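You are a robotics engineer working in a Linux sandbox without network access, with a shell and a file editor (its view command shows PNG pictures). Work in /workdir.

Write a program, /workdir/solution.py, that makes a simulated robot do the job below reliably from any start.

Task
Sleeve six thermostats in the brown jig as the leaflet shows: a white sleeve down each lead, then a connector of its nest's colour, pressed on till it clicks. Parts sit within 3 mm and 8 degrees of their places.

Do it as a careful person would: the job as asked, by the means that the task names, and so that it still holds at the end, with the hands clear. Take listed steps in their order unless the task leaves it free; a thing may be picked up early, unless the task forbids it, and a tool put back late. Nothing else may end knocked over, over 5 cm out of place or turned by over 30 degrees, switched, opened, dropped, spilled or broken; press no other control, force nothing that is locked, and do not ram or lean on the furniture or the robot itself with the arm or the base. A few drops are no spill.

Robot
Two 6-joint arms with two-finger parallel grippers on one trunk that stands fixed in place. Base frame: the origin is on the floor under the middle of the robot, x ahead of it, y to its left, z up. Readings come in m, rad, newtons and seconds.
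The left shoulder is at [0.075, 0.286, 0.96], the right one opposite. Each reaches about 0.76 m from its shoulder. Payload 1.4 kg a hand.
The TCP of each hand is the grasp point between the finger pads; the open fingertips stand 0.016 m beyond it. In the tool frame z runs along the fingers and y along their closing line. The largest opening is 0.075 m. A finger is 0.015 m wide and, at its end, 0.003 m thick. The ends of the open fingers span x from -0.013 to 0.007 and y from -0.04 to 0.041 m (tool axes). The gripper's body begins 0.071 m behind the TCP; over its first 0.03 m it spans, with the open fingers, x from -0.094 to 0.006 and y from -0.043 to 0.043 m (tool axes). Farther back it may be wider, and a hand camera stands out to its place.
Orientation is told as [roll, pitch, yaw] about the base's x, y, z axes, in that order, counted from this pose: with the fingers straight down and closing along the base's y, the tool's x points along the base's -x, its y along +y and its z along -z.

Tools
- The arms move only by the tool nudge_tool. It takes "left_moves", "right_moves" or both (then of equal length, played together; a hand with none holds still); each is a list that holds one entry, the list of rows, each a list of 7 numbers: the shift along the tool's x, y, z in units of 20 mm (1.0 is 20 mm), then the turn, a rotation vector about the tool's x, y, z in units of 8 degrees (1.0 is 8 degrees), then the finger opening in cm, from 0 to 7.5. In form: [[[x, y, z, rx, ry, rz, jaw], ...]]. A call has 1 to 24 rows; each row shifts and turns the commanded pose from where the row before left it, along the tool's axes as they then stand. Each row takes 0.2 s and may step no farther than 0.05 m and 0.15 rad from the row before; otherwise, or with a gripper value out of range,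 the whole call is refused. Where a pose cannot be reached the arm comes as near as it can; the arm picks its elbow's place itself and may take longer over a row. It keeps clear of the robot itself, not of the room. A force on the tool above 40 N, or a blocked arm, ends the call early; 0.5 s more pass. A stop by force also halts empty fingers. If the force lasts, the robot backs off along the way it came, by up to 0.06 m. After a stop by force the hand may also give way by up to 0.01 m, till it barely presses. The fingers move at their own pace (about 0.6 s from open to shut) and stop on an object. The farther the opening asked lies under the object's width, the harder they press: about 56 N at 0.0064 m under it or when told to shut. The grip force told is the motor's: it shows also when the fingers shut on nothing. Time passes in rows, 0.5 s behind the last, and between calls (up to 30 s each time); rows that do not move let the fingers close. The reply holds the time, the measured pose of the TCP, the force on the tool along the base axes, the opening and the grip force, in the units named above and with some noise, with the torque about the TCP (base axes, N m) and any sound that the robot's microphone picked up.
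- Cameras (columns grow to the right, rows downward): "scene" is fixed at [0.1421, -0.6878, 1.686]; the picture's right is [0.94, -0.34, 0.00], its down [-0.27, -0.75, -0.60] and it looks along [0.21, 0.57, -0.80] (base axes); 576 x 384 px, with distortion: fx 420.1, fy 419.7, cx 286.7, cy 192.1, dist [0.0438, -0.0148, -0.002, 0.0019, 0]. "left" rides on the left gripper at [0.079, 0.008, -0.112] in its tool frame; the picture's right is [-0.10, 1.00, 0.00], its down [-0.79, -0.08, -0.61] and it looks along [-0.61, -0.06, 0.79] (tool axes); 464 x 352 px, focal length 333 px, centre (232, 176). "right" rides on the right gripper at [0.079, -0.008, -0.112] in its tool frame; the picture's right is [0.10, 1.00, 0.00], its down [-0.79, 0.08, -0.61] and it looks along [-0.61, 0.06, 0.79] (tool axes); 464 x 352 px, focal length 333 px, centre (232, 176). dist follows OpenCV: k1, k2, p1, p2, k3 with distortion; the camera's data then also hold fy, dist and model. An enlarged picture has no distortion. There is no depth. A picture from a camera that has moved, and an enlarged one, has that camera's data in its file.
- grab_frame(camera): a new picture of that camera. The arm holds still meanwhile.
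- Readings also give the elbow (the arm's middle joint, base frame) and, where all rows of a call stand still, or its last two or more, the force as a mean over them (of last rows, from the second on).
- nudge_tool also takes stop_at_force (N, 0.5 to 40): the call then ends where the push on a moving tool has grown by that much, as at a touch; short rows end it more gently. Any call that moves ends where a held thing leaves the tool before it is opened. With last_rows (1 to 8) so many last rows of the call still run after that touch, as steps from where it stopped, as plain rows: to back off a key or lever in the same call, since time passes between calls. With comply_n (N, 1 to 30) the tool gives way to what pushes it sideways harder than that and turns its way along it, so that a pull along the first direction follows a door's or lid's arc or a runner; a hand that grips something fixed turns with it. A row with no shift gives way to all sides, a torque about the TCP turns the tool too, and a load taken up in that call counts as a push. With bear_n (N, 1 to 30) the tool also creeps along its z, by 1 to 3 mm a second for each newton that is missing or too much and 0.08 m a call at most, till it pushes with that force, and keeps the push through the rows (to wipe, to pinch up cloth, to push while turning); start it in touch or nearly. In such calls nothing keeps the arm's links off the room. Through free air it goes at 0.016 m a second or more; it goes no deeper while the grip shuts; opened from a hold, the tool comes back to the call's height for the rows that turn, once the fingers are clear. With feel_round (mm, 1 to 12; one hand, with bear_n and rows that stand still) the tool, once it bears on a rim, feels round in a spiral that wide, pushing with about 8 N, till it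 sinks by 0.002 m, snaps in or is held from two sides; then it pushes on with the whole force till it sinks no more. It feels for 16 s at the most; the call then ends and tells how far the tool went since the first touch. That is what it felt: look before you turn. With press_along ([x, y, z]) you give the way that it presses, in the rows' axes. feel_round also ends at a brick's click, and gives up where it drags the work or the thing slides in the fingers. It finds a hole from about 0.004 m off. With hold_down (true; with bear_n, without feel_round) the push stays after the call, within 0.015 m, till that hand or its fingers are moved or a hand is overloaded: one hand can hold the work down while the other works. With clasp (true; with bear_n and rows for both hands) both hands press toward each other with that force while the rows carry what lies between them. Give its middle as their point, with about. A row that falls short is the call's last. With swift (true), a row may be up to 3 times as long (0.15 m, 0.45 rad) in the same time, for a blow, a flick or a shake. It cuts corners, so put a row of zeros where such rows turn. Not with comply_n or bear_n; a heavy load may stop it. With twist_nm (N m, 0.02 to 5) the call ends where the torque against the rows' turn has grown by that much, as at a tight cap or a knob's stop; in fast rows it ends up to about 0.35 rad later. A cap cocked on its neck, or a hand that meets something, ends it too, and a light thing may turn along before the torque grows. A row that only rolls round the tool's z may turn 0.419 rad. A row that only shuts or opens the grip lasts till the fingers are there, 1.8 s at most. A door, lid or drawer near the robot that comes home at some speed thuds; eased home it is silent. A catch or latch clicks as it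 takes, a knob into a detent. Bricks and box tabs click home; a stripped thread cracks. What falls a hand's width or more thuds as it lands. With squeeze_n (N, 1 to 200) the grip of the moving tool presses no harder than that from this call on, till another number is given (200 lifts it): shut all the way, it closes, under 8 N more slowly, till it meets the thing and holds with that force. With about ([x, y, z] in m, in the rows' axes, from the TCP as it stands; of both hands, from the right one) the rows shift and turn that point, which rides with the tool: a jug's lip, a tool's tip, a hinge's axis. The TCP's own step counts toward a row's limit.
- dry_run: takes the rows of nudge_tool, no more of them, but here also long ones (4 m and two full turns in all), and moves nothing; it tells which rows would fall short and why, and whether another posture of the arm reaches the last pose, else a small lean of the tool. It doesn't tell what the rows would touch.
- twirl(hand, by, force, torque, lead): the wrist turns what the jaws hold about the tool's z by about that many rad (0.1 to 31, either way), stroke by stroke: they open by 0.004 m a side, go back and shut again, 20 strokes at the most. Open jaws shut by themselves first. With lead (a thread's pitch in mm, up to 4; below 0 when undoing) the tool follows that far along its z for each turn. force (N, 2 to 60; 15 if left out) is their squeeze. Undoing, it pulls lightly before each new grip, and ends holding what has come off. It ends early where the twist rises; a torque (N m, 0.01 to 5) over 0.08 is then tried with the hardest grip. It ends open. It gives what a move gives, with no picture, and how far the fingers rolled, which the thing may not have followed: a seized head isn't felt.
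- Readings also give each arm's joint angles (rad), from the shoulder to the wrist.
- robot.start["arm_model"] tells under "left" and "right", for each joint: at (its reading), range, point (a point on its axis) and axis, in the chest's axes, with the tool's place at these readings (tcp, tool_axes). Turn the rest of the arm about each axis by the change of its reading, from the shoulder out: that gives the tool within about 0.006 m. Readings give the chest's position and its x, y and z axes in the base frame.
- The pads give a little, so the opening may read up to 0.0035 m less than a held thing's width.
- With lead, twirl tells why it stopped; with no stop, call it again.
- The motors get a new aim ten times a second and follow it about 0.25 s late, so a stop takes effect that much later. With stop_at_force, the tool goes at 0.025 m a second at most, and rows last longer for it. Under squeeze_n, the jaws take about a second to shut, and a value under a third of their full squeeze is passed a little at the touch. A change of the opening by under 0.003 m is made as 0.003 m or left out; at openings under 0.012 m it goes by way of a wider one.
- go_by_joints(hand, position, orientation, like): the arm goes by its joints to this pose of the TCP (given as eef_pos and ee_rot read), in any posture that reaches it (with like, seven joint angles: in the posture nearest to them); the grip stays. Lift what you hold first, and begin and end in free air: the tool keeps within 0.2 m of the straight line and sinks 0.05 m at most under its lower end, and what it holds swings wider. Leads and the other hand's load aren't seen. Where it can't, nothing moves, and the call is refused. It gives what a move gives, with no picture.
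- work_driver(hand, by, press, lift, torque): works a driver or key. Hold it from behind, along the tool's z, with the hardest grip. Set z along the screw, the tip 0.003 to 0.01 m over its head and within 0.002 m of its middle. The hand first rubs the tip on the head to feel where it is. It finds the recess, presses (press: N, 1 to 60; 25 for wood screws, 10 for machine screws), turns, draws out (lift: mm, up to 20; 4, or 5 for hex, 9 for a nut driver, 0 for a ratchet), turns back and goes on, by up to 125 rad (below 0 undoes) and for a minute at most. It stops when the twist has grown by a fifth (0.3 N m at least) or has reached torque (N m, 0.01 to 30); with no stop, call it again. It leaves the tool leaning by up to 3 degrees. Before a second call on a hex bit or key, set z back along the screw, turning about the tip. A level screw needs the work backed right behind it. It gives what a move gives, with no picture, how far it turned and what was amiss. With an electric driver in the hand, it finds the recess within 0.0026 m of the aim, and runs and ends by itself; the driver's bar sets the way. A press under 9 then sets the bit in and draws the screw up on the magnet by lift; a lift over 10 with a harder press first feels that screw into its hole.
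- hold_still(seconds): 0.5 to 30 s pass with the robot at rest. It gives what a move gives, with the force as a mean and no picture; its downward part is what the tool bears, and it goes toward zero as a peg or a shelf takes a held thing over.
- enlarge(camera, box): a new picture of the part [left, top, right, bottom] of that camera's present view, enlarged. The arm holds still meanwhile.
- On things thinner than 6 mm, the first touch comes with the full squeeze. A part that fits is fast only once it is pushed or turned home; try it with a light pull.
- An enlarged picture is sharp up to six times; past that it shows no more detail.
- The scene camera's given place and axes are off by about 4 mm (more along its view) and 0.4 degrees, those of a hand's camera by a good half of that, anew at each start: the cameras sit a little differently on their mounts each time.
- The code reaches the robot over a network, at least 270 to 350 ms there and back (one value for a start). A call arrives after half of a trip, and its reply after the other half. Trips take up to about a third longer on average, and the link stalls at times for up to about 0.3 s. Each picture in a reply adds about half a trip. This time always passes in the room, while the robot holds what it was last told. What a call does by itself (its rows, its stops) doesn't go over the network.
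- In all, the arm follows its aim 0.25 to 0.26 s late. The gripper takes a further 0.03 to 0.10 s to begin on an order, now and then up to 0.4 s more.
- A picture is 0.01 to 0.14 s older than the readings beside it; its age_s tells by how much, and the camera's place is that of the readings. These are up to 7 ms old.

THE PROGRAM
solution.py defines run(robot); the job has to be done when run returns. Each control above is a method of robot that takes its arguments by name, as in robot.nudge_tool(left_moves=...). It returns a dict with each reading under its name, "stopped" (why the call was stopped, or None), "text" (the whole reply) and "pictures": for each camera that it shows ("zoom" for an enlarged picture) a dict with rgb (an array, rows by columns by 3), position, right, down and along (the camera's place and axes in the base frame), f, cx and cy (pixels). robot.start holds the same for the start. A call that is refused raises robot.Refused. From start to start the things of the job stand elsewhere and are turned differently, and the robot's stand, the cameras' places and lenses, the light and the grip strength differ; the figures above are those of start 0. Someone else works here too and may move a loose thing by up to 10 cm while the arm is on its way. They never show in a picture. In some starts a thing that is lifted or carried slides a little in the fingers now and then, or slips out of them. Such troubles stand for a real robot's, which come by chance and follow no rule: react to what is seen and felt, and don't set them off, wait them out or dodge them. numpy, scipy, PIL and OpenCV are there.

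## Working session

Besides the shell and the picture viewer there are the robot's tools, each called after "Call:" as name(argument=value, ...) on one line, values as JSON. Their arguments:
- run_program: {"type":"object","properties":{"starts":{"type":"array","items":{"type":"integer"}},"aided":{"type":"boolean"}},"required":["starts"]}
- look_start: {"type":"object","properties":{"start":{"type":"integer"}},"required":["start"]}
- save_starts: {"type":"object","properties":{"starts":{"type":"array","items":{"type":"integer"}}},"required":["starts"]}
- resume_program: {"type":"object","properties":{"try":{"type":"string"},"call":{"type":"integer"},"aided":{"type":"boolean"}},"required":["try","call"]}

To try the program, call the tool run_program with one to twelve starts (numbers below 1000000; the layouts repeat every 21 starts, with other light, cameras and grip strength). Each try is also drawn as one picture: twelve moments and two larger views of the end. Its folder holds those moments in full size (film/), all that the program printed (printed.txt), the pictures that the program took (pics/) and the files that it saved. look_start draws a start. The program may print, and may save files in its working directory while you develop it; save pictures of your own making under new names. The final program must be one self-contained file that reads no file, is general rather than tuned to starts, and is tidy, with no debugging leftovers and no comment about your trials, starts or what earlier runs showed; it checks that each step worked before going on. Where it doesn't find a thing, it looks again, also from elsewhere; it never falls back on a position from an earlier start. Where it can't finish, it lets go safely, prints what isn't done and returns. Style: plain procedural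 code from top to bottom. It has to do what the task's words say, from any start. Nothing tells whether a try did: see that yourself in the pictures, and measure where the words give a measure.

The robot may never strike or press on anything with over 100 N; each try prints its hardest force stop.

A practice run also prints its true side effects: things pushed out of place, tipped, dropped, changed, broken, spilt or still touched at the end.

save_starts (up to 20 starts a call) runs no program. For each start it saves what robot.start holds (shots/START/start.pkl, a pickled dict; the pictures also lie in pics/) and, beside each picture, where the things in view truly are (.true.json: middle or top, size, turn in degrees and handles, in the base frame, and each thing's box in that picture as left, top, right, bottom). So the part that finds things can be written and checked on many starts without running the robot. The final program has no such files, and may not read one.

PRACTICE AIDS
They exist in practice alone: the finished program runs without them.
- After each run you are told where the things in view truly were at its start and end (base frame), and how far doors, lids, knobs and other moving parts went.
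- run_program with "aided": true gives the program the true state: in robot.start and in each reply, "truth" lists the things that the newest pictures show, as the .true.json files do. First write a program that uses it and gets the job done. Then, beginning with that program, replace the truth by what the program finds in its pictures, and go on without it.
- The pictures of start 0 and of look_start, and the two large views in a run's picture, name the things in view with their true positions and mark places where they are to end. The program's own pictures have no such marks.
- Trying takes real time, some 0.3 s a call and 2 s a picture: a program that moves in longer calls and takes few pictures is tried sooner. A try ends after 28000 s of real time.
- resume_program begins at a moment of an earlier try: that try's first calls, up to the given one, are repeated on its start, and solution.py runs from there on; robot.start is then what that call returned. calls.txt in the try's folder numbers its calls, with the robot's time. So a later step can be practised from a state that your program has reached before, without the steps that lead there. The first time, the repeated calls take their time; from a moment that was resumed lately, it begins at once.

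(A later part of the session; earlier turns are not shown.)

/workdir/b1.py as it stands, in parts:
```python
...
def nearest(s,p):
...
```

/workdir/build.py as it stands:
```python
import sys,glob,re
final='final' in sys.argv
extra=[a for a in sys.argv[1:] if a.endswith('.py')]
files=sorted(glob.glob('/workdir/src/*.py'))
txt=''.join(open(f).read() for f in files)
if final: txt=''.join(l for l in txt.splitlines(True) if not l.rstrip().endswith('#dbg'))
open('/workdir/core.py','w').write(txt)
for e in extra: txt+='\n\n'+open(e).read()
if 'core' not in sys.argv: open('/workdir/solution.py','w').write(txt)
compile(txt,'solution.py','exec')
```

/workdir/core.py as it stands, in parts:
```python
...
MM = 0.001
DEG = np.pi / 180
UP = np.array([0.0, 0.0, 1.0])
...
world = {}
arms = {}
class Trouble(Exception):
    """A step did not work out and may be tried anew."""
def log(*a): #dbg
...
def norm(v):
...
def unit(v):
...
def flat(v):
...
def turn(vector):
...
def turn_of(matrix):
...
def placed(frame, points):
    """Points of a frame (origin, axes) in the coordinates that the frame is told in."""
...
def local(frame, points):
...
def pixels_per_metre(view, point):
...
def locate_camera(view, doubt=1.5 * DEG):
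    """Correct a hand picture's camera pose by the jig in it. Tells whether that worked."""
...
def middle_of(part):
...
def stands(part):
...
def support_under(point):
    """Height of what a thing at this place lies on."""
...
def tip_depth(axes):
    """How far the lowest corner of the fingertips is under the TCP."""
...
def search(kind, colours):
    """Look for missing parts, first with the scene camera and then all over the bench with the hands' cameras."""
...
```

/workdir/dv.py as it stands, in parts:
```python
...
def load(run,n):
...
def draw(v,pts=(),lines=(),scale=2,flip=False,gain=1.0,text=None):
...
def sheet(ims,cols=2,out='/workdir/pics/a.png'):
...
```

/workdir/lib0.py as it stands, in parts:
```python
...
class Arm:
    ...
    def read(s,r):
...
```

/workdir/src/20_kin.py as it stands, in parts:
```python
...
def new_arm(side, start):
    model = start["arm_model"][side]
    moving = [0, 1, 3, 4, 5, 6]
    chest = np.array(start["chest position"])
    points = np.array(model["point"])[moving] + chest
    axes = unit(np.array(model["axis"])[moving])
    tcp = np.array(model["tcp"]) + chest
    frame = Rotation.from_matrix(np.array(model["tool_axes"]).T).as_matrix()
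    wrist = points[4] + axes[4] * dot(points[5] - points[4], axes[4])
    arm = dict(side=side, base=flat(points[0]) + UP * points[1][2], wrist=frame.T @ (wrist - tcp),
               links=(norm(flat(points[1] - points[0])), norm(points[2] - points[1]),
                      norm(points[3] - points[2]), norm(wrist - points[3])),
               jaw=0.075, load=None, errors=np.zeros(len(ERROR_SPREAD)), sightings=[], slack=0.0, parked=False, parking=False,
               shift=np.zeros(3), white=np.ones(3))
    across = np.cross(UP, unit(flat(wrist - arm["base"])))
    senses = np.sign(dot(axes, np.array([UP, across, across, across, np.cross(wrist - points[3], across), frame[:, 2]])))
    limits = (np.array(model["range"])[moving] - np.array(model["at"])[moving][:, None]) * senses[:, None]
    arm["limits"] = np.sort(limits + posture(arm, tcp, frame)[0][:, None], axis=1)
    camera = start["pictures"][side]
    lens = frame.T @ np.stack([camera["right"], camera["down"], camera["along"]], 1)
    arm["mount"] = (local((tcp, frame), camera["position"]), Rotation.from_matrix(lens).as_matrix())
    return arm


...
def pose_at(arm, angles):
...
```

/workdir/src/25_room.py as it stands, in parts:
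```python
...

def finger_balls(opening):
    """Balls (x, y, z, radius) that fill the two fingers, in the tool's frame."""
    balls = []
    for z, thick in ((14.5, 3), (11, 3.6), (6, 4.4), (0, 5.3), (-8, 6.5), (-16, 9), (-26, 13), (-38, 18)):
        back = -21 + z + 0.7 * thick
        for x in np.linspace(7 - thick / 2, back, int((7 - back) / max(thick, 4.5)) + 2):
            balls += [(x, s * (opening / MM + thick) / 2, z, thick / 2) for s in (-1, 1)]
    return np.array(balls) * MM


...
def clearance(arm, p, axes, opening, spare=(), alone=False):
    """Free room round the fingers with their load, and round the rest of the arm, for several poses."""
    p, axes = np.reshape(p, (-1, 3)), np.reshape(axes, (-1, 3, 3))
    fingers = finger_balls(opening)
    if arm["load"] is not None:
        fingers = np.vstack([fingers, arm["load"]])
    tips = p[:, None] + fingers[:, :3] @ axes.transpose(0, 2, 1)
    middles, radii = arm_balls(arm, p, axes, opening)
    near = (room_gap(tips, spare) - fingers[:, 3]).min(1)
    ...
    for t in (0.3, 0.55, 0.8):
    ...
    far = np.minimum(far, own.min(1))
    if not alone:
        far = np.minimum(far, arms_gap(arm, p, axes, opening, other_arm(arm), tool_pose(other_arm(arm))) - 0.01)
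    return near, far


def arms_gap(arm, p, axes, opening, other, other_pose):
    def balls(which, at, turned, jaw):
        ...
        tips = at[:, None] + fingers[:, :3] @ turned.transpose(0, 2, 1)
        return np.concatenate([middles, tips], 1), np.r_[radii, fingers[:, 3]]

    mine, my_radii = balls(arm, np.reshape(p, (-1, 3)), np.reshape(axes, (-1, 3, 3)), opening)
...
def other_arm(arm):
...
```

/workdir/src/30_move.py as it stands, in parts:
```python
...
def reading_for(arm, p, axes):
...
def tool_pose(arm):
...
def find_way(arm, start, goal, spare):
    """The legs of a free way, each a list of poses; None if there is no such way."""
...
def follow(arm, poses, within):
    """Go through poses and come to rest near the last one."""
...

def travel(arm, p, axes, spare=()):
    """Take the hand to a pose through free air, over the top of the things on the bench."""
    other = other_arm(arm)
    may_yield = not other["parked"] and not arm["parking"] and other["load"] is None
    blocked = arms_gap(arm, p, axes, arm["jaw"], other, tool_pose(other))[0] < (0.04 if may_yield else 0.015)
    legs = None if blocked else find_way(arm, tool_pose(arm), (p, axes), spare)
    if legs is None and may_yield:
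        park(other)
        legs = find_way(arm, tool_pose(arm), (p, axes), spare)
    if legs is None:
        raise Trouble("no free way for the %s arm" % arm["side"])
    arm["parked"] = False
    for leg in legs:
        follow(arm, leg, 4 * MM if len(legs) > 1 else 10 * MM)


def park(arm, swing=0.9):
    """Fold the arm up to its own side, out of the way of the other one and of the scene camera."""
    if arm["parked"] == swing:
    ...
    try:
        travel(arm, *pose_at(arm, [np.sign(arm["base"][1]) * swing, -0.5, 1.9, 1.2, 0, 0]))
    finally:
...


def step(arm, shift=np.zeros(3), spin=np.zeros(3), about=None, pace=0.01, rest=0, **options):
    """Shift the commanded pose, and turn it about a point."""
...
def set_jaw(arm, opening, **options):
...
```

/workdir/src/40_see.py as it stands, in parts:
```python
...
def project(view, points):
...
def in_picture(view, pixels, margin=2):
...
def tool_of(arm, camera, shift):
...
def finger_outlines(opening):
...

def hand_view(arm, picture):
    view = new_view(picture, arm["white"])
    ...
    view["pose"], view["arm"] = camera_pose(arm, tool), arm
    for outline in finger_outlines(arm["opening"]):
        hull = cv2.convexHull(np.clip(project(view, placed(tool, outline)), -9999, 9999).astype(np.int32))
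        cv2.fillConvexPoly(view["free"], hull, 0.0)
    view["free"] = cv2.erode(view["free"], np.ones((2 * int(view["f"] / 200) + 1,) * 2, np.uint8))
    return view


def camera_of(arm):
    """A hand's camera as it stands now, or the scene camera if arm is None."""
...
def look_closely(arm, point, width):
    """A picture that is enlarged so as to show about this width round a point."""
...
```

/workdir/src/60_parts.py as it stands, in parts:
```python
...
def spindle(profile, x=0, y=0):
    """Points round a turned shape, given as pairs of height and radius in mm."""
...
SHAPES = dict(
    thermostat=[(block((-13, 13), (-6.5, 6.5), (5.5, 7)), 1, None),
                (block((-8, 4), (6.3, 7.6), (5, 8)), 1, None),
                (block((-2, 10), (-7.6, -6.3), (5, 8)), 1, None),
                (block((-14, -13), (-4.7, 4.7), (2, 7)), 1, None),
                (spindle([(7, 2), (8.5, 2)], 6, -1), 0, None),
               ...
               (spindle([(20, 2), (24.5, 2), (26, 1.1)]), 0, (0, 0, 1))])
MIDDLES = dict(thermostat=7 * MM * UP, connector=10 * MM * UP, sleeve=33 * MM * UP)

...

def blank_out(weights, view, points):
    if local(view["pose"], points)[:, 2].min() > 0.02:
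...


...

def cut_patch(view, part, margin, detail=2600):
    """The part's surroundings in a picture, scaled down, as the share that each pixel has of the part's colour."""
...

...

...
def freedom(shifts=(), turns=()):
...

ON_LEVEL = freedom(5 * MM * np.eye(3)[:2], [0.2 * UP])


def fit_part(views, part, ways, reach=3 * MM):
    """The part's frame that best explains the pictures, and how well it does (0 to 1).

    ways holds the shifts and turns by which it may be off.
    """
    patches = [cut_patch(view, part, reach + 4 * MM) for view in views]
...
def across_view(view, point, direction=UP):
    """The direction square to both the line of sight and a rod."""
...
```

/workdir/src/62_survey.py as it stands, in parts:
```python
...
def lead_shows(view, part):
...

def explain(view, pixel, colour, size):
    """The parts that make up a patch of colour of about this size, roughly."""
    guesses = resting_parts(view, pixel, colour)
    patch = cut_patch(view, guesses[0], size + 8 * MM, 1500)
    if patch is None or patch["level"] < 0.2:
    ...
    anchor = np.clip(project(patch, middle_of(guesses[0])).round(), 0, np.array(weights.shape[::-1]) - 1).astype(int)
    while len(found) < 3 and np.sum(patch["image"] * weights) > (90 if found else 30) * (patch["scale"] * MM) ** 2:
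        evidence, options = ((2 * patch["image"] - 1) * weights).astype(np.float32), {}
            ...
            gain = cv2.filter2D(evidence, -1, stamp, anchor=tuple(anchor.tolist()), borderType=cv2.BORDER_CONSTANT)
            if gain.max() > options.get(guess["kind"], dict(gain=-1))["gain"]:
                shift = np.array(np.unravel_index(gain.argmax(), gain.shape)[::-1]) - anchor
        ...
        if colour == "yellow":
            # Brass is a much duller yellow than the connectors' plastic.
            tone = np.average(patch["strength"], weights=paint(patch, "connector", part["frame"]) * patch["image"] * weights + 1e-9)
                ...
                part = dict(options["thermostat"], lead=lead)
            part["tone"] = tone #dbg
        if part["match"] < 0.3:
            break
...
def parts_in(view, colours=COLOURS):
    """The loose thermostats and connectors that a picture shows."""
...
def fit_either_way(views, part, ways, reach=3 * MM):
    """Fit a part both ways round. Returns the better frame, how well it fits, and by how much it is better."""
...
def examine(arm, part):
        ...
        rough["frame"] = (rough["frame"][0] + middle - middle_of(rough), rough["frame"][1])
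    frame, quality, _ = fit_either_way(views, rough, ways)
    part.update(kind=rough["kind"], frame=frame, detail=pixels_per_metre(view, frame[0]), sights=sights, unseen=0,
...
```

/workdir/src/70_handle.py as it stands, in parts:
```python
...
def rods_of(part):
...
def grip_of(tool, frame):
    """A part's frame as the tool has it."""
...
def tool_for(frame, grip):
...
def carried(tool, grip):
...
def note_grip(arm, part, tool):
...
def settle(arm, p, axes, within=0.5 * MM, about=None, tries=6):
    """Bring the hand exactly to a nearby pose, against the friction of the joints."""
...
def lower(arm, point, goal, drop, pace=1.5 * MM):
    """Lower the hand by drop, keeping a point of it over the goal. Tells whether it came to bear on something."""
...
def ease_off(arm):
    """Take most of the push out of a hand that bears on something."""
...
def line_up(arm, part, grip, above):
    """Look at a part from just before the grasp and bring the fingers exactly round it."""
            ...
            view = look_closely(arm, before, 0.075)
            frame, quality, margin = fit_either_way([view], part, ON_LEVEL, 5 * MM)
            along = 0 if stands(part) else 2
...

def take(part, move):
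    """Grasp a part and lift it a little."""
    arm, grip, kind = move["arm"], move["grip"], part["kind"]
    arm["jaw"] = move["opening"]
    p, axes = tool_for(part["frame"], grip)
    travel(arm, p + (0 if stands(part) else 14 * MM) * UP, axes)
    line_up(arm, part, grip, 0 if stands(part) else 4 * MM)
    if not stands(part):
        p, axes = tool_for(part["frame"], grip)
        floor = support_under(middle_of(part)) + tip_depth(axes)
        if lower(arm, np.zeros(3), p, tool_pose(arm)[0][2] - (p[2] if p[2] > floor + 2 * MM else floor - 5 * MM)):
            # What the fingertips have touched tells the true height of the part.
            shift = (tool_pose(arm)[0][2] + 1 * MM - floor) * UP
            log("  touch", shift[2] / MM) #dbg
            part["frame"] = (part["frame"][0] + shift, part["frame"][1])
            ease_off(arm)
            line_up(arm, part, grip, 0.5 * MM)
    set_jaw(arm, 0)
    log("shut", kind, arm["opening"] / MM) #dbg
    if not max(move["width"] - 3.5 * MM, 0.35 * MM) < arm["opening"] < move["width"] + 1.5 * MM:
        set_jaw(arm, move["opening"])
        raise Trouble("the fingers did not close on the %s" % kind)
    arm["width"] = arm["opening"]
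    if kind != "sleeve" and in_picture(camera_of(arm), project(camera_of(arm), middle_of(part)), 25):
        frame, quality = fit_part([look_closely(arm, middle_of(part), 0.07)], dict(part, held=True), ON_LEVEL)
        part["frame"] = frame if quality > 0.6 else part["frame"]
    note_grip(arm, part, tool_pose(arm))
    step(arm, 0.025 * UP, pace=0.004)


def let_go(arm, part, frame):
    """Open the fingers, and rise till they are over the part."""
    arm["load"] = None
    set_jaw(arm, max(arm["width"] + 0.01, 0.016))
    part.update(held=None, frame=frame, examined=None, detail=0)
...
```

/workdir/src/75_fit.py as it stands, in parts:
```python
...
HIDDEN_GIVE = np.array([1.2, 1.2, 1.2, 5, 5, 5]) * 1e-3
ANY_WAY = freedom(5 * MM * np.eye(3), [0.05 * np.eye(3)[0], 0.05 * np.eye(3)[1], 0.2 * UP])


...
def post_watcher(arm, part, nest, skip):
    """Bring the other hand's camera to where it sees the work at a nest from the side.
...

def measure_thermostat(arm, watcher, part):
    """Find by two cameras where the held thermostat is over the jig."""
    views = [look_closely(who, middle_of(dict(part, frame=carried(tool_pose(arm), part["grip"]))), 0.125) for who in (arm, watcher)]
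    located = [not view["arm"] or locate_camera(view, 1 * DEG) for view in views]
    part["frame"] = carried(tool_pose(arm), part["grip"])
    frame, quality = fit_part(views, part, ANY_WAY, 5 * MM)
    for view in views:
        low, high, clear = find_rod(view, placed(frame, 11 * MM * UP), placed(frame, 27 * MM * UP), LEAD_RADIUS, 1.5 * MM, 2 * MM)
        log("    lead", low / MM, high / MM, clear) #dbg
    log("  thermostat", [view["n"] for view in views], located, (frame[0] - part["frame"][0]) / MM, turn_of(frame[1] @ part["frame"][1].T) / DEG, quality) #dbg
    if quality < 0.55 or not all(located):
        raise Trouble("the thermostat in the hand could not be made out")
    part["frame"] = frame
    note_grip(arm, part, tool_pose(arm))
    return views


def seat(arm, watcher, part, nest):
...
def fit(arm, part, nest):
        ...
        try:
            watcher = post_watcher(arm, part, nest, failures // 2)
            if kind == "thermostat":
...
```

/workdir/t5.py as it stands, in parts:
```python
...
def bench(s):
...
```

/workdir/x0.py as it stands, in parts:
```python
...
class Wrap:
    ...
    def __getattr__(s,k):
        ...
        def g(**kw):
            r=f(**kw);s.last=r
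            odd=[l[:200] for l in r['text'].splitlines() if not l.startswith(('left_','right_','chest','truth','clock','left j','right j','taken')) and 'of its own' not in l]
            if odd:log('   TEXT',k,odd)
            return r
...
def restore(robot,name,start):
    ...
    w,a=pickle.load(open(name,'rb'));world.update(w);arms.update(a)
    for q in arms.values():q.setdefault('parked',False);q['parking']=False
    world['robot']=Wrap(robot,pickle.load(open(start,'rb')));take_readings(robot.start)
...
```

View /workdir/pics/a.png

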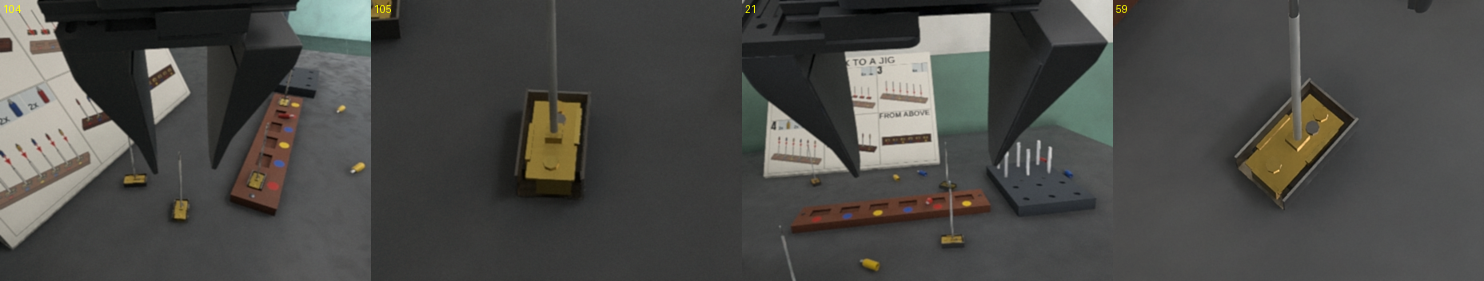

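```bash
cd /workdir && cat b1.py; ls shots | tr '\n' ' '; ls -d runs/02[3-6]*
```

```text
# offline check of parts_in on saved views against the saved truth
import sys,glob,json
exec(open('/workdir/dv.py').read())
def truth(s):
    th={}
    for c in ['scene','left','right']:
        for t in json.load(open(f'shots/{s%21}/pics/000_{c}.true.json'))['things']: th[(t['name'],tuple(t['centre']))]=t
    return [t for t in th.values() if 'therm' in t['name'] or 'conn' in t['name']]
def nearest(s,p):
    T=truth(s);m=middle_of(p);d=[norm(flat(np.array(t['centre'])-m)) for t in T];i=int(np.argmin(d));return T[i],d[i]
if __name__=='__main__':
  for run in sys.argv[1:]:
    s=int(run.split('start')[1])
    for f in sorted(glob.glob(f'runs/{run}/v*.pkl'))[7:]:
        n=int(f[-7:-4]);v=load(run,n)
        if 'holder' not in world or not world['supports']:continue
        if v['arm']:locate_camera(v,4*DEG)
        out=[]
        for p in parts_in(v):
            t,d=nearest(s,p);ok=d<0.015 and p['kind'][:4] in t['name']
            if p['colour']=='yellow' or not ok:out.append('%s%s%s m%.2f L%.2f q%.2f%s'%('' if ok else '!!',p['kind'][0].upper(),p['colour'][0],p['match'],p['level'],p.get('lead',-1),'' if ok else '(%s %d %s)'%(t['name'][-10:-6],d*1000,(local(world['jig'],middle_of(p))*1000).round()[:2])))
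        print(s,n,(v['arm'] or {'side':'S'})['side'][0],' | '.join(out))
0 1 10 11 12 13 14 15 16 17 18 19 2 3 4 5 6 7 8 9 runs/023_start5
runs/024_start5
runs/025_start0
runs/025_start1
runs/025_start11
runs/025_start12
runs/025_start15
runs/025_start6
runs/026_start0
runs/026_start5
runs/026_start6
```

```bash
cd /workdir && python3 - <<'E'
import re
def sub(f,a,b,n=1):
    t=open(f).read();assert t.count(a)>=1,(f,a);open(f,'w').write(t.replace(a,b) if n==0 else t.replace(a,b,n))
open('/workdir/ed.py','w').write('''def sub(f,a,b,n=1):
    f='/workdir/src/'+f;t=open(f).read();assert t.count(a)>=1,(f,a)
    assert n==0 or t.count(a)==1,('ambiguous',f,a)
    open(f,'w').write(t.replace(a,b))
def cut(f,name,new):
    import re
    f='/workdir/src/'+f;t=open(f).read();m=re.search(r'^def '+name+r'\\(.*?(?=^\\n\\n\\S|\\Z)',t,re.S|re.M);assert m,name
    open(f,'w').write(t[:m.start()]+new.strip('\\n')+'\\n'+t[m.end():] if new else t[:m.start()]+t[m.end()+2:])
''')
sub('src/62_survey.py','options.get(guess["kind"], dict(gain=-1))["gain"]','options.get(guess["kind"], dict(gain=-np.inf))["gain"]')
sub('src/62_survey.py','''            part["tone"] = tone #dbg
''','''            part["feat"] = (pixels_per_metre(view, middle_of(part)), tone, lead, *[options[k]["gain"] / (patch["scale"] * MM) ** 2 for k in ("thermostat", "connector")], options["thermostat"]["match"], options["connector"]["match"], np.percentile(patch["strength"][(patch["image"] * weights > 0.5)], 90)) #dbg
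''')
E
python3 build.py core && cat > c5.py <<'E'
exec(open('/workdir/b1.py').read().split("if __name__")[0])
import os
R=[]
for run in sorted(glob.glob('runs/02[56]_*')):
    run=run[5:];s=int(run.split('start')[1])
    for f in sorted(glob.glob(f'runs/{run}/v*.pkl'))[7:]:
        n=int(f[-7:-4]);v=load(run,n)
        if 'holder' not in world or not world['supports']:continue
        if any(p.get('held') for p in world['parts']):continue
        if v['arm']:locate_camera(v,4*DEG)
        for p in parts_in(v,['yellow']):
            t,d=nearest(s,p)
            if d<0.02 and ('therm' in t['name'] or 'yellow' in t['name']):R.append(('therm' in t['name'],s,n,bool(v['arm']),*p['feat']))
R=np.array(R,float);np.save('feat.npy',R)
for lo,hi in ((0,900),(900,1400),(1400,2500),(2500,1e9)):
  for c in (1,0):
    k=(R[:,0]==c)&(R[:,4]>=lo)&(R[:,4]<hi)
    if k.any():print(lo,'CT'[c],k.sum(),*['%s %s'%(nm,np.percentile(x[k],[0,10,50,90,100])) for nm,x in (('tone',R[:,5]),('top',R[:,11]),('lead',R[:,6]),('ratio',R[:,7]/R[:,8]))])
E
python3 c5.py
```

```text
0 T 73 tone [0.21 0.26 0.34 0.41 0.46] top [0.28 0.33 0.43 0.49 0.63] lead [0.   0.   0.87 0.92 0.93] ratio [0.7  0.85 1.12 1.37 1.7 ]
0 C 11 tone [0.67 0.7  0.8  0.83 0.85] top [0.85 0.92 1.03 1.05 1.05] lead [0.21 0.21 0.26 0.46 0.49] ratio [0.59 0.59 0.79 0.84 0.85]
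900 T 138 tone [0.3  0.36 0.4  0.44 0.47] top [0.38 0.44 0.47 0.5  0.54] lead [0.   0.77 0.91 0.94 0.95] ratio [1.05 1.23 1.54 1.81 1.9 ]
900 C 33 tone [0.49 0.75 0.88 0.98 1.02] top [0.66 0.94 1.1  1.29 1.3 ] lead [0.17 0.21 0.27 0.48 0.65] ratio [0.12 0.25 0.46 0.78 0.86]
1400 T 45 tone [0.39 0.4  0.42 0.45 0.46] top [0.46 0.47 0.48 0.51 0.53] lead [0.   0.75 0.88 0.93 0.94] ratio [1.29 1.34 1.57 1.8  2.22]
1400 C 6 tone [0.8  0.8  0.82 0.88 0.88] top [1.08 1.09 1.12 1.19 1.2 ] lead [0.32 0.33 0.37 0.71 0.73] ratio [0.59 0.6  0.62 0.7  0.7 ]
2500 T 23 tone [0.39 0.43 0.46 0.49 0.49] top [0.46 0.49 0.51 0.56 0.62] lead [0.   0.   0.7  0.88 0.9 ] ratio [1.   1.13 1.41 1.81 1.89]
2500 C 1 tone [1.21 1.21 1.21 1.21 1.21] top [1.41 1.41 1.41 1.41 1.41] lead [0.21 0.21 0.21 0.21 0.21] ratio [0.08 0.08 0.08 0.08 0.08]
```

```bash
cd /workdir && python3 - <<'E'
import numpy as np
R=np.load('feat.npy');s=R[:,11]-0.5*np.clip(R[:,7]/R[:,8],0.5,1.5)-0.15*(R[:,6]>0.75)
print(np.sort(s[R[:,0]==1])[-4:],np.sort(s[R[:,0]==0])[:4])
exec(open('ed.py').read())
t=open('src/62_survey.py').read()
a=t.index('            # Brass is a much duller');b=t.index('        if part["match"] < 0.3')
t=t[:a]+'''            # Brass is a much duller yellow than the connectors' plastic; a thermostat is also larger and has a lead.
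            tone = np.percentile(patch["strength"][patch["image"] * weights > 0.25], 90)
            size = np.clip(options["thermostat"]["gain"] / max(part["gain"], 1), 0.5, 1.5)
            lead = lead_shows(view, options["thermostat"])
            if tone - 0.5 * size - 0.15 * (lead > 0.75) < 0.22:
                part = dict(options["thermostat"], lead=lead)
'''+t[b:]
open('src/62_survey.py','w').write(t)
sub('62_survey.py','def explain(view, pixel, colour, size):','def explain(view, pixel, colour, extent):')
sub('62_survey.py','patch = cut_patch(view, guesses[0], size + 8 * MM, 1500)','patch = cut_patch(view, guesses[0], extent + 8 * MM, 1500)')
sub('62_survey.py','a patch of colour of about this size','a patch of colour of about this extent')
sub('62_survey.py','np.sum(patch["image"] * weights) > (90','np.sum(patch["image"] * weights > 0.5) > (90')
# arms
sub('25_room.py','''        return np.concatenate([middles, tips], 1), np.r_[radii, fingers[:, 3]]
''','''        radii[-6:] += LINK_MARGIN
        return np.concatenate([middles, tips], 1), np.r_[radii, fingers[:, 3]]
''')
sub('25_room.py','''def finger_balls(opening):''','''# The robot itself keeps the links of one arm this much farther from the other arm than their size asks.
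LINK_MARGIN = 0.03
PARKING_SWINGS = (0.9, 1.6)


def parked_pose(arm, swing):
    return pose_at(arm, [np.sign(arm["base"][1]) * swing, -0.5, 1.9, 1.2, 0, 0])


def finger_balls(opening):''')
sub('25_room.py','''    if not alone:
        far = np.minimum(far, arms_gap(arm, p, axes, opening, other_arm(arm), tool_pose(other_arm(arm))) - 0.01)
    return near, far''','''    other = other_arm(arm)
    if not alone:
        return near, np.minimum(far, arms_gap(arm, p, axes, opening, other, tool_pose(other)) - 0.01)
    close = norm(flat(p - other["base"])) < 0.45
    if close.any():
        gap = arms_gap(arm, p[close], axes[close], opening, other, parked_pose(other, PARKING_SWINGS[-1]))
        far[close] = np.minimum(far[close], gap - 0.02)
    return near, far''')
sub('25_room.py','''    """Free room round the fingers with their load, and round the rest of the arm, for several poses."""''','''    """Free room round the fingers with their load, and round the rest of the arm, for several poses.

    With alone, the other arm is taken to be parked.
    """''')
cut('30_move.py','travel','''
def travel(arm, p, axes, spare=()):
    """Take the hand to a pose through free air, over the top of the things on the bench."""
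    other = other_arm(arm)
    may_yield = not arm["parking"] and other["load"] is None
    for swing in [None] + [swing for swing in PARKING_SWINGS if may_yield and swing > other["parked"]]:
        if swing:
            park(other, swing)
        wanted = 0.03 if may_yield and other["parked"] < PARKING_SWINGS[-1] else 0.012
        if arms_gap(arm, p, axes, arm["jaw"], other, tool_pose(other))[0] > wanted:
            legs = find_way(arm, tool_pose(arm), (p, axes), spare)
            if legs:
                arm["parked"] = 0
                for leg in legs:
                    follow(arm, leg, 4 * MM if len(legs) > 1 else 10 * MM)
                return
    raise Trouble("no free way for the %s arm" % arm["side"])
''')
sub('30_move.py','def park(arm, swing=0.9):','def park(arm, swing=PARKING_SWINGS[0]):')
sub('30_move.py','''*pose_at(arm, [np.sign(arm["base"][1]) * swing, -0.5, 1.9, 1.2, 0, 0]))''','*parked_pose(arm, swing))')
sub('20_kin.py','parked=False','parked=0')
# occlusion
sub('40_see.py','''    for outline in finger_outlines(arm["opening"]):
        hull = cv2.convexHull(np.clip(project(view, placed(tool, outline)), -9999, 9999).astype(np.int32))
        cv2.fillConvexPoly(view["free"], hull, 0.0)
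''','''    for outline in finger_outlines(arm["opening"]):
        blank_out(view["free"], view, placed(tool, outline), -1)
''')
cut('60_parts.py','blank_out','')
sub('40_see.py','def hand_view(arm, picture):','''def blank_out(weights, view, points, nearest=0.02):
    if local(view["pose"], points)[:, 2].min() > nearest:
        hull = cv2.convexHull(np.clip(project(view, points), -9999, 9999).round().astype(np.int32))
        cv2.fillConvexPoly(weights, hull, 0.0)


def hand_view(arm, picture):''')
sub('60_parts.py','def cut_patch(','''def unhidden(view, part):
    """The picture without what may hide a part or be taken for it: the other hand, and the other parts."""
    free, eye = view["free"].copy(), view["pose"][0]
    for arm in arms.values():
        if arm is not view["arm"]:
            for outline in finger_outlines(arm["opening"]):
                blank_out(free, view, placed(tool_pose(arm), outline))
    for other in world["parts"]:
        if other is not part and not other.get("held"):
            for a, b, radius in rods_of(other):
                if other.get("colour") == part.get("colour") or norm(b - eye) < norm(middle_of(part) - eye):
                    blank_out(free, view, np.vstack([end + (radius + 0.7 * MM) * BALL for end in (a, b)]))
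    return dict(view, free=free)


def cut_patch(''')
sub('60_parts.py','MIDDLES = dict(','BALL = spindle([(-1, 0), (-0.7, 0.7), (0, 1), (0.7, 0.7), (1, 0)]) / MM\nMIDDLES = dict(')
sub('60_parts.py','''ON_LEVEL = freedom(5 * MM * np.eye(3)[:2], [0.2 * UP])
''','''ON_LEVEL = freedom(5 * MM * np.eye(3)[:2], [0.2 * UP])


def across_sight(view, part):
    """The ways in which one picture can tell that a part is off, if its height is not known better than its place."""
    side = across_view(view, middle_of(part))
    return freedom(5 * MM * np.array([side, np.cross(unit(middle_of(part) - view["pose"][0]), side)]), [0.2 * UP])
''')
sub('62_survey.py','frame, quality, _ = fit_either_way(views, rough, ways)','frame, quality, _ = fit_either_way([unhidden(one, part) for one in views], rough, ways)')
sub('70_handle.py','fit_either_way([view], part, ON_LEVEL, 5 * MM)','fit_either_way([unhidden(view, part)], part, across_sight(view, part), 5 * MM)')
cut('70_handle.py','take','''
def take(part, move):
    """Grasp a part and lift it a little."""
    arm, grip, kind = move["arm"], move["grip"], part["kind"]
    arm["jaw"] = move["opening"]
    p, axes = tool_for(part["frame"], grip)
    to_floor = p[2] - support_under(middle_of(part)) - tip_depth(axes)
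    travel(arm, p + (0 if stands(part) else 14 * MM) * UP, axes)
    line_up(arm, part, grip, 0 if stands(part) else 5 * MM)
    if not stands(part):
        p, axes = tool_for(part["frame"], grip)
        if lower(arm, np.zeros(3), p, tool_pose(arm)[0][2] - p[2] + (5 * MM if to_floor < 2 * MM else 0)):
            # What the fingertips have touched tells how far along the line of sight the part truly is.
            sight = unit(middle_of(part) - camera_of(arm)["pose"][0])
            higher = tool_pose(arm)[0][2] + 0.5 * MM - p[2] + to_floor
            shift = flat(sight) * higher * sight[2] / (0.25 + sight[2] ** 2) + higher * UP
            log("  touch", shift / MM) #dbg
            part["frame"] = (part["frame"][0] + shift, part["frame"][1])
            ease_off(arm)
            settle(arm, p + shift + 0.3 * MM * UP, axes, 1 * MM, tries=2)
    set_jaw(arm, 0)
    log("shut", kind, arm["opening"] / MM) #dbg
    if not max(move["width"] - 3.5 * MM, 0.35 * MM) < arm["opening"] < move["width"] + 1.5 * MM:
        set_jaw(arm, move["opening"])
        raise Trouble("the fingers did not close on the %s" % kind)
    arm["width"] = arm["opening"]
    if kind != "sleeve" and in_picture(camera_of(arm), project(camera_of(arm), middle_of(part)), 25):
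        view = unhidden(look_closely(arm, middle_of(part), 0.07), part)
        frame, quality = fit_part([view], dict(part, held=True), across_sight(view, part))
        log("  held", view["n"], (frame[0] - part["frame"][0]) / MM, quality) #dbg
        part["frame"] = frame if quality > 0.6 else part["frame"]
    note_grip(arm, part, tool_pose(arm))
    step(arm, 0.025 * UP, pace=0.004)
''')
cut('75_fit.py','measure_thermostat','''
def measure_thermostat(arm, watcher, part):
    """Find by two cameras where the held thermostat is over the jig. Its lead can only tilt between the pads."""
    views = [look_closely(who, middle_of(dict(part, frame=carried(tool_pose(arm), part["grip"]))), 0.125) for who in (arm, watcher)]
    located = [not view["arm"] or locate_camera(view, 1 * DEG) for view in views]
    tool = tool_pose(arm)
    foot, axes = carried(tool, part["grip"])
    closing = tool[1][:, 1]
    part["frame"] = (foot, turn(np.cross(axes[:, 2], unit(axes[:, 2] - (axes[:, 2] @ closing) * closing))) @ axes)
    ways = freedom(5 * MM * np.eye(3), [0.03 * closing, 0.2 * UP])
    frame, quality = fit_part([unhidden(view, part) for view in views], part, ways, 5 * MM)
    log("  thermostat", [view["n"] for view in views], located, (frame[0] - part["frame"][0]) / MM, turn_of(frame[1] @ part["frame"][1].T) / DEG, quality) #dbg
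    if quality < 0.55 or not all(located):
        raise Trouble("the thermostat in the hand could not be made out")
    part["frame"] = frame
    note_grip(arm, part, tool)
''')
sub('75_fit.py','''ANY_WAY = freedom(5 * MM * np.eye(3), [0.05 * np.eye(3)[0], 0.05 * np.eye(3)[1], 0.2 * UP])
''','')
sub('75_fit.py','post_watcher(arm, part, nest, failures // 2)','post_watcher(arm, part, nest, failures)')
t=open('x0.py').read().replace("'right j','taken')) and 'of its own' not in l]\n            if odd","'right j','taken','stops so')) and 'of its own' not in l]\n            if odd").replace("q.setdefault('parked',False)","q['parked']=q['parked'] or 0");open('x0.py','w').write(t)
E
python3 build.py core && cat > c6.py <<'E'
exec(open('/workdir/dv.py').read())
ims=[]
for n in (52,54,56,64,66,68,74,76,78,80,82,84,86,90,92,94,96,98,100,102,110,112,114,120,122,124):
    views=[load('026_start0',n),load('026_start0',n+1)]
    arm=views[0]['arm'];part=[p for p in world['parts'] if p.get('held')][0]
    for v in views:locate_camera(v,1*DEG)
    tool=tool_of(arm,views[0]['pose'],arm['shift']);arm['reading']=reading_for(arm,*tool)
    foot,axes=carried(tool,part['grip']);closing=tool[1][:,1]
    part["frame"] = (foot, turn(np.cross(axes[:, 2], unit(axes[:, 2] - (axes[:, 2] @ closing) * closing))) @ axes)
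    ways = freedom(5 * MM * np.eye(3), [0.03 * closing, 0.2 * UP])
    U=[unhidden(view, part) for view in views]
    f,q=fit_part(U,part,ways,5*MM);g=grip_of(tool,f)
    print(n,g[0]*1000,Rotation.from_matrix(g[1]).as_euler('zxy',degrees=True),'%.2f'%q,end=' || ' if n%4 else '\n')
    if n in (76,120):
        for u in U:ims.append(draw(dict(u,rgb=u['rgb']*(0.4+0.6*u['free'][...,None])),[(placed(f,SHAPES['thermostat'][0][0]),'cyan')],scale=0.8,flip=True))
sheet(ims,4)
E
python3 c6.py
```

```text
[0.02080252 0.07590627 0.08346407 0.12145845] [0.41285694 0.49178197 0.5225678  0.54059627]
52 [12.21  0.38 27.01] [ -19.07   -0.   -155.55] 0.87
54 [12.31  0.36 26.78] [ -18.7     0.   -155.38] 0.88 || 56 [12.27  0.22 26.79] [ -18.82   -0.01 -153.29] 0.89
64 [13.89  0.16 27.47] [-100.77   -0.01 -155.25] 0.84
66 [13.81  0.19 27.54] [-101.09   -0.03 -155.68] 0.83 || 68 [13.68  0.49 27.75] [-100.05   -0.02 -155.5 ] 0.82
74 [ 9.67 -0.27 28.98] [  -9.03    0.04 -162.28] 0.87 || 76 [ 9.57 -0.34 28.79] [  -9.72   -0.   -162.56] 0.88
78 [ 9.52 -0.23 28.96] [  -9.     -0.2  -161.54] 0.87 || 80 [ 9.59 -0.41 28.77] [  -8.89   -0.   -161.61] 0.87
82 [ 9.74 -0.27 29.03] [  -7.59   -0.2  -160.4 ] 0.86 || 84 [ 9.7  -0.32 28.74] [  -9.8     0.03 -162.85] 0.89
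86 [ 9.53 -0.24 28.76] [  -9.03   -0.12 -161.87] 0.86 || 90 [ 9.59 -0.22 28.47] [  -8.9    -0.   -161.03] 0.87 || 92 [ 9.27 -0.52 28.15] [  -9.19    0.   -160.55] 0.88
94 [ 9.71 -0.21 28.5 ] [  -9.11   -0.03 -161.19] 0.84 || 96 [ 9.59 -0.21 28.61] [  -9.24   -0.02 -161.12] 0.83
98 [ 9.73 -0.19 28.53] [  -9.21    0.   -161.31] 0.84 || 100 [ 9.9  -0.19 28.39] [  -8.85   -0.06 -161.48] 0.83
102 [ 9.93 -0.29 28.26] [  -8.24   -0.   -160.73] 0.85 || 110 [ 8.54 -0.75 30.41] [  20.85    0.01 -161.69] 0.72 || 112 [ 8.5  -0.76 30.38] [  20.97   -0.   -161.58] 0.76
114 [ 8.45 -0.71 29.98] [  21.06    0.   -160.26] 0.74 || 120 [15.12  0.32 26.89] [-126.95   -0.39 -154.18] 0.70
122 [15.38  0.26 26.82] [-127.83    0.01 -151.96] 0.72 || 124 [15.65  0.07 25.99] [-122.39    0.01 -150.12] 0.86
```

View /workdir/pics/a.png

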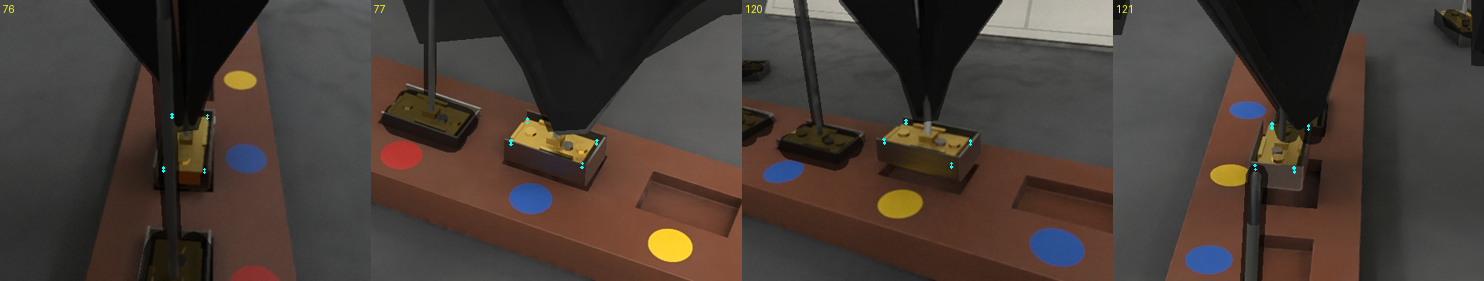

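```bash
cd /workdir && sed -i 's/0.15 \* (lead > 0.75) < 0.22/0.15 * (lead > 0.75) < 0.26/' src/62_survey.py && python3 build.py x0.py x1.py && cat > lg.sh <<'E'
#!/bin/bash
# lg.sh RUN [pattern]
for d in /workdir/runs/$1*; do echo "== $(basename $d)"; grep -E "${2:-TROUBLE|Error|LOST|STOPPED|TEXT|off goal|CHECKPOINT|solution.py\", line}" $d/log.txt | cut -c1-${W:-130} | awk '{k=$0; sub(/^ *[0-9.]+ /,"",k); gsub(/[-0-9.]+/,"",k); if(k!=p)print; p=k}' | head -${N:-25}; done
E
chmod +x lg.sh
```

```text
(no output)
```

Call:
run_program(starts=[0,5,6,1,12])

```text
start 0: the program ran to its end; ended at 1003 s after 526 calls; force stops 1, the hardest at 40 N; side effects: sl stat4 is still touched; picture: runs/028_start0/film.png
truly, at the start (base frame, m): stiff-lead thermostat middle [0.552, -0.102, 0.787], turned 48.0 degrees; short sleeve middle [0.537, -0.213, 0.777], turned -90.0 degrees; stiff-lead thermostat middle [0.636, 0.177, 0.787], turned -151.0 degrees; short sleeve middle [0.537, -0.255, 0.777], turned -90.0 degrees; stiff-lead thermostat middle [0.387, -0.083, 0.787], turned -96.0 degrees; short sleeve middle [0.537, -0.297, 0.777], turned -90.0 degrees; stiff-lead thermostat middle [0.323, 0.098, 0.787], turned -108.0 degrees; short sleeve middle [0.581, -0.213, 0.777], turned -90.0 degrees; stiff-lead thermostat middle [0.283, 0.157, 0.787], turned 101.0 degrees; short sleeve middle [0.581, -0.255, 0.777], turned -90.0 degrees; stiff-lead thermostat middle [0.387, 0.212, 0.787], turned 1.0 degrees; short sleeve middle [0.581, -0.297, 0.777], turned -90.0 degrees; red connector middle [0.637, -0.335, 0.745], turned 13.0 degrees; blue connector middle [0.629, -0.055, 0.745], turned 39.0 degrees; yellow connector middle [0.362, 0.027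, 0.745], turned 59.0 degrees; blue connector middle [0.556, -0.348, 0.745], turned -8.0 degrees
truly, at the end (base frame, m): stiff-lead thermostat middle [0.485, 0.12, 0.796], turned -91.0 degrees; short sleeve middle [0.537, -0.213, 0.777], turned -90.0 degrees; stiff-lead thermostat middle [0.485, -0.024, 0.796], turned -91.0 degrees; short sleeve middle [0.537, -0.255, 0.777], turned -90.0 degrees; stiff-lead thermostat middle [0.485, 0.072, 0.796], turned -90.0 degrees; short sleeve middle [0.537, -0.297, 0.777], turned -90.0 degrees; stiff-lead thermostat middle [0.485, -0.12, 0.796], turned -90.0 degrees; short sleeve middle [0.581, -0.213, 0.777], turned -90.0 degrees; stiff-lead thermostat middle [0.207, -0.488, 1.005], turned -110.0 degrees; short sleeve middle [0.581, -0.255, 0.777], turned -90.0 degrees; stiff-lead thermostat middle [0.485, 0.024, 0.796], turned -88.0 degrees; short sleeve middle [0.581, -0.297, 0.777], turned -90.0 degrees; red connector middle [0.637, -0.335, 0.745], turned 13.0 degrees; blue connector middle [0.313, -0.063, 0.744], turned -25.0 degrees; yellow connector middle [0.362, 0.027, 0.745], turned 59.0 degrees; blue connector middle [0.556, -0.348, 0.745], turned -8.0 degrees
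cpu 158 nests [1, 1, 1, 1, 0, 1] home 0 troubles 63 lost 0 aside 2

start 5: the program ran to its end; ended at 2261 s after 1284 calls; force stops 0; side effects: sl tip0 is still touched; picture: runs/028_start5/film.png
truly, at the start (base frame, m): stiff-lead thermostat middle [0.478, 0.196, 0.787], turned 160.0 degrees; short sleeve middle [0.537, -0.313, 0.777], turned -90.0 degrees; stiff-lead thermostat middle [0.632, 0.037, 0.787], turned 178.0 degrees; short sleeve middle [0.537, -0.355, 0.777], turned -90.0 degrees; stiff-lead thermostat middle [0.585, 0.182, 0.787], turned 124.0 degrees; short sleeve middle [0.537, -0.397, 0.777], turned -90.0 degrees; stiff-lead thermostat middle [0.432, -0.044, 0.787], turned -168.0 degrees; short sleeve middle [0.581, -0.313, 0.777], turned -90.0 degrees; stiff-lead thermostat middle [0.692, 0.234, 0.787], turned -1.0 degrees; short sleeve middle [0.581, -0.355, 0.777], turned -90.0 degrees; stiff-lead thermostat middle [0.402, 0.019, 0.787], turned -120.0 degrees; short sleeve middle [0.581, -0.397, 0.777], turned -90.0 degrees; red connector middle [0.486, -0.074, 0.753], turned -153.0 degrees; blue connector middle [0.369, -0.328, 0.745], turned 162.0 degrees; yellow connector middle [0.508, -0.117, 0.759], turned 48.0 degrees; blue connector middle [0.503, -0.274, 0.745], turned 178.0 degrees
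truly, at the end (base frame, m): stiff-lead thermostat middle [0.485, 0.02, 0.796], turned -90.0 degrees; short sleeve middle [0.485, 0.019, 0.791], turned -76.0 degrees; stiff-lead thermostat middle [0.372, -0.035, 0.787], turned -1.0 degrees; short sleeve middle [0.485, -0.125, 0.791], turned -115.0 degrees; stiff-lead thermostat middle [0.485, -0.124, 0.796], turned -90.0 degrees; short sleeve middle [0.485, -0.22, 0.791], turned -104.0 degrees; stiff-lead thermostat middle [0.485, -0.22, 0.796], turned -90.0 degrees; short sleeve middle [0.484, -0.029, 0.791], turned -108.0 degrees; stiff-lead thermostat middle [0.484, -0.028, 0.796], turned -90.0 degrees; short sleeve middle [0.485, -0.172, 0.791], turned -104.0 degrees; stiff-lead thermostat middle [0.485, -0.172, 0.796], turned -90.0 degrees; short sleeve middle [0.581, -0.397, 0.777], turned -90.0 degrees; red connector middle [0.215, -0.49, 0.998], turned -145.0 degrees; blue connector middle [0.369, -0.328, 0.745], turned 162.0 degrees; yellow connector middle [0.371, -0.121, 0.744], turned 180.0 degrees; blue connector middle [0.503, -0.274, 0.745], turned 178.0 degrees
cpu 194 nests [2, 2, 0, 2, 2, 2] home 2 troubles 76 lost 1 aside 2

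start 6: the program ran to its end; ended at 1542 s after 850 calls; force stops 0; side effects: none; picture: runs/028_start6/film.png
truly, at the start (base frame, m): stiff-lead thermostat middle [0.722, -0.36, 0.787], turned -72.0 degrees; short sleeve middle [0.229, -0.601, 0.777], turned -135.0 degrees; stiff-lead thermostat middle [0.48, -0.465, 0.787], turned -39.0 degrees; short sleeve middle [0.199, -0.631, 0.777], turned -135.0 degrees; stiff-lead thermostat middle [0.461, -0.006, 0.787], turned -2.0 degrees; short sleeve middle [0.17, -0.66, 0.777], turned -135.0 degrees; stiff-lead thermostat middle [0.277, -0.161, 0.787], turned 94.0 degrees; short sleeve middle [0.26, -0.632, 0.777], turned -135.0 degrees; stiff-lead thermostat middle [0.356, -0.482, 0.787], turned 49.0 degrees; short sleeve middle [0.231, -0.662, 0.777], turned -135.0 degrees; stiff-lead thermostat middle [0.659, -0.355, 0.787], turned 50.0 degrees; short sleeve middle [0.201, -0.692, 0.777], turned -135.0 degrees; red connector middle [0.206, -0.394, 0.745], turned -166.0 degrees; blue connector middle [0.283, -0.599, 0.744], turned 59.0 degrees; yellow connector middle [0.224, -0.743, 0.745], turned -46.0 degrees; blue connector middle [0.079, -0.554, 0.745], turned -60.0 degrees
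truly, at the end (base frame, m): stiff-lead thermostat middle [0.721, -0.365, 0.787], turned -71.0 degrees; short sleeve middle [0.428, -0.33, 0.791], turned 150.0 degrees; stiff-lead thermostat middle [0.36, -0.397, 0.796], turned -135.0 degrees; short sleeve middle [0.359, -0.397, 0.791], turned 180.0 degrees; stiff-lead thermostat middle [0.461, -0.006, 0.787], turned -2.0 degrees; short sleeve middle [0.17, -0.66, 0.777], turned -135.0 degrees; stiff-lead thermostat middle [0.395, -0.353, 0.801], turned -135.0 degrees; short sleeve middle [0.395, -0.353, 0.796], turned 176.0 degrees; stiff-lead thermostat middle [0.428, -0.33, 0.796], turned -135.0 degrees; short sleeve middle [0.231, -0.662, 0.777], turned -135.0 degrees; stiff-lead thermostat middle [0.625, -0.341, 0.787], turned -29.0 degrees; short sleeve middle [0.201, -0.692, 0.777], turned -135.0 degrees; red connector middle [0.206, -0.394, 0.745], turned -166.0 degrees; blue connector middle [0.395, -0.353, 0.85], turned 44.0 degrees; yellow connector middle [0.224, -0.743, 0.745], turned -46.0 degrees; red connector middle [0.428, -0.329, 0.845], turned 100.0 degrees
cpu 126 nests [3, 3, 2, 0, 0, 0] home 5 troubles 32 lost 0 aside 0

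start 1: the program ran to its end; ended at 2307 s after 1325 calls; force stops 0; side effects: none; picture: runs/028_start1/film.png
truly, at the start (base frame, m): stiff-lead thermostat middle [0.777, 0.181, 0.787], turned 100.0 degrees; short sleeve middle [0.537, -0.263, 0.777], turned -90.0 degrees; stiff-lead thermostat middle [0.583, 0.187, 0.787], turned -8.0 degrees; short sleeve middle [0.537, -0.305, 0.777], turned -90.0 degrees; stiff-lead thermostat middle [0.556, 0.108, 0.787], turned 105.0 degrees; short sleeve middle [0.537, -0.347, 0.777], turned -90.0 degrees; stiff-lead thermostat middle [0.539, -0.15, 0.787], turned 79.0 degrees; short sleeve middle [0.581, -0.263, 0.777], turned -90.0 degrees; stiff-lead thermostat middle [0.628, 0.13, 0.787], turned -2.0 degrees; short sleeve middle [0.581, -0.305, 0.777], turned -90.0 degrees; stiff-lead thermostat middle [0.589, -0.04, 0.787], turned 15.0 degrees; short sleeve middle [0.581, -0.347, 0.777], turned -90.0 degrees; red connector middle [0.42, -0.44, 0.745], turned 118.0 degrees; blue connector middle [0.564, -0.083, 0.745], turned 14.0 degrees; yellow connector middle [0.488, -0.114, 0.755], turned 142.0 degrees; blue connector middle [0.457, -0.235, 0.744], turned 95.0 degrees
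truly, at the end (base frame, m): stiff-lead thermostat middle [0.485, -0.123, 0.796], turned -90.0 degrees; short sleeve middle [0.484, 0.021, 0.791], turned -76.0 degrees; stiff-lead thermostat middle [0.485, 0.07, 0.796], turned -90.0 degrees; short sleeve middle [0.485, -0.073, 0.791], turned -105.0 degrees; stiff-lead thermostat middle [0.402, 0.151, 0.787], turned 119.0 degrees; short sleeve middle [0.486, 0.069, 0.791], turned -101.0 degrees; stiff-lead thermostat middle [0.485, -0.074, 0.796], turned -91.0 degrees; short sleeve middle [0.485, -0.026, 0.791], turned -105.0 degrees; stiff-lead thermostat middle [0.484, 0.021, 0.796], turned -90.0 degrees; short sleeve middle [0.486, -0.123, 0.791], turned -105.0 degrees; stiff-lead thermostat middle [0.485, -0.026, 0.796], turned -90.0 degrees; short sleeve middle [0.581, -0.347, 0.777], turned -90.0 degrees; red connector middle [0.485, -0.122, 0.845], turned 165.0 degrees; blue connector middle [0.484, 0.022, 0.845], turned 90.0 degrees; yellow connector middle [0.37, -0.16, 0.744], turned -179.0 degrees; blue connector middle [0.457, -0.235, 0.744], turned 95.0 degrees
cpu 121 nests [3, 3, 3, 2, 3, 0] home 6 troubles 39 lost 0 aside 3

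start 12: the program ran to its end; ended at 1345 s after 770 calls; force stops 0; side effects: sl sleeve5 is still touched; picture: runs/028_start12/film.png
truly, at the start (base frame, m): stiff-lead thermostat middle [0.307, 0.108, 0.787], turned -115.0 degrees; short sleeve middle [0.537, -0.163, 0.777], turned -90.0 degrees; stiff-lead thermostat middle [0.408, 0.174, 0.787], turned 16.0 degrees; short sleeve middle [0.537, -0.205, 0.777], turned -90.0 degrees; stiff-lead thermostat middle [0.571, 0.04, 0.787], turned 90.0 degrees; stiff-lead thermostat middle [0.637, 0.113, 0.787], turned 116.0 degrees; short sleeve middle [0.581, -0.163, 0.777], turned -90.0 degrees; stiff-lead thermostat middle [0.654, 0.402, 0.787], turned -85.0 degrees; short sleeve middle [0.581, -0.205, 0.777], turned -90.0 degrees; stiff-lead thermostat middle [0.532, 0.327, 0.787], turned 8.0 degrees; short sleeve middle [0.581, -0.247, 0.777], turned -90.0 degrees; red connector middle [0.58, -0.13, 0.745], turned -127.0 degrees; blue connector middle [0.468, -0.074, 0.758], turned -25.0 degrees; yellow connector middle [0.582, -0.304, 0.745], turned -152.0 degrees; blue connector middle [0.582, -0.051, 0.745], turned 49.0 degrees; red connector middle [0.46, 0.04, 0.759], turned 154.0 degrees
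truly, at the end (base frame, m): stiff-lead thermostat middle [0.485, -0.023, 0.796], turned -90.0 degrees; short sleeve middle [0.485, -0.023, 0.791], turned -102.0 degrees; stiff-lead thermostat middle [0.504, 0.212, 0.754], turned 145.0 degrees; short sleeve middle [0.485, 0.026, 0.791], turned -104.0 degrees; stiff-lead thermostat middle [0.484, 0.073, 0.796], turned -90.0 degrees; short sleeve middle [0.484, 0.122, 0.791], turned 21.0 degrees; stiff-lead thermostat middle [0.485, 0.122, 0.796], turned -90.0 degrees; short sleeve middle [0.486, -0.069, 0.791], turned -113.0 degrees; stiff-lead thermostat middle [0.485, -0.07, 0.796], turned -90.0 degrees; short sleeve middle [0.484, 0.073, 0.791], turned -45.0 degrees; stiff-lead thermostat middle [0.485, 0.026, 0.796], turned -90.0 degrees; short sleeve middle [0.199, -0.478, 1.005], turned -167.0 degrees; red connector middle [0.58, -0.13, 0.745], turned -127.0 degrees; blue connector middle [0.368, -0.109, 0.744], turned 2.0 degrees; red connector middle [0.373, -0.014, 0.744], turned 50.0 degrees; yellow connector middle [0.38, 0.05, 0.745], turned -92.0 degrees
cpu 109 nests [1, 2, 2, 2, 2, 2] home 0 troubles 71 lost 0 aside 5
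```

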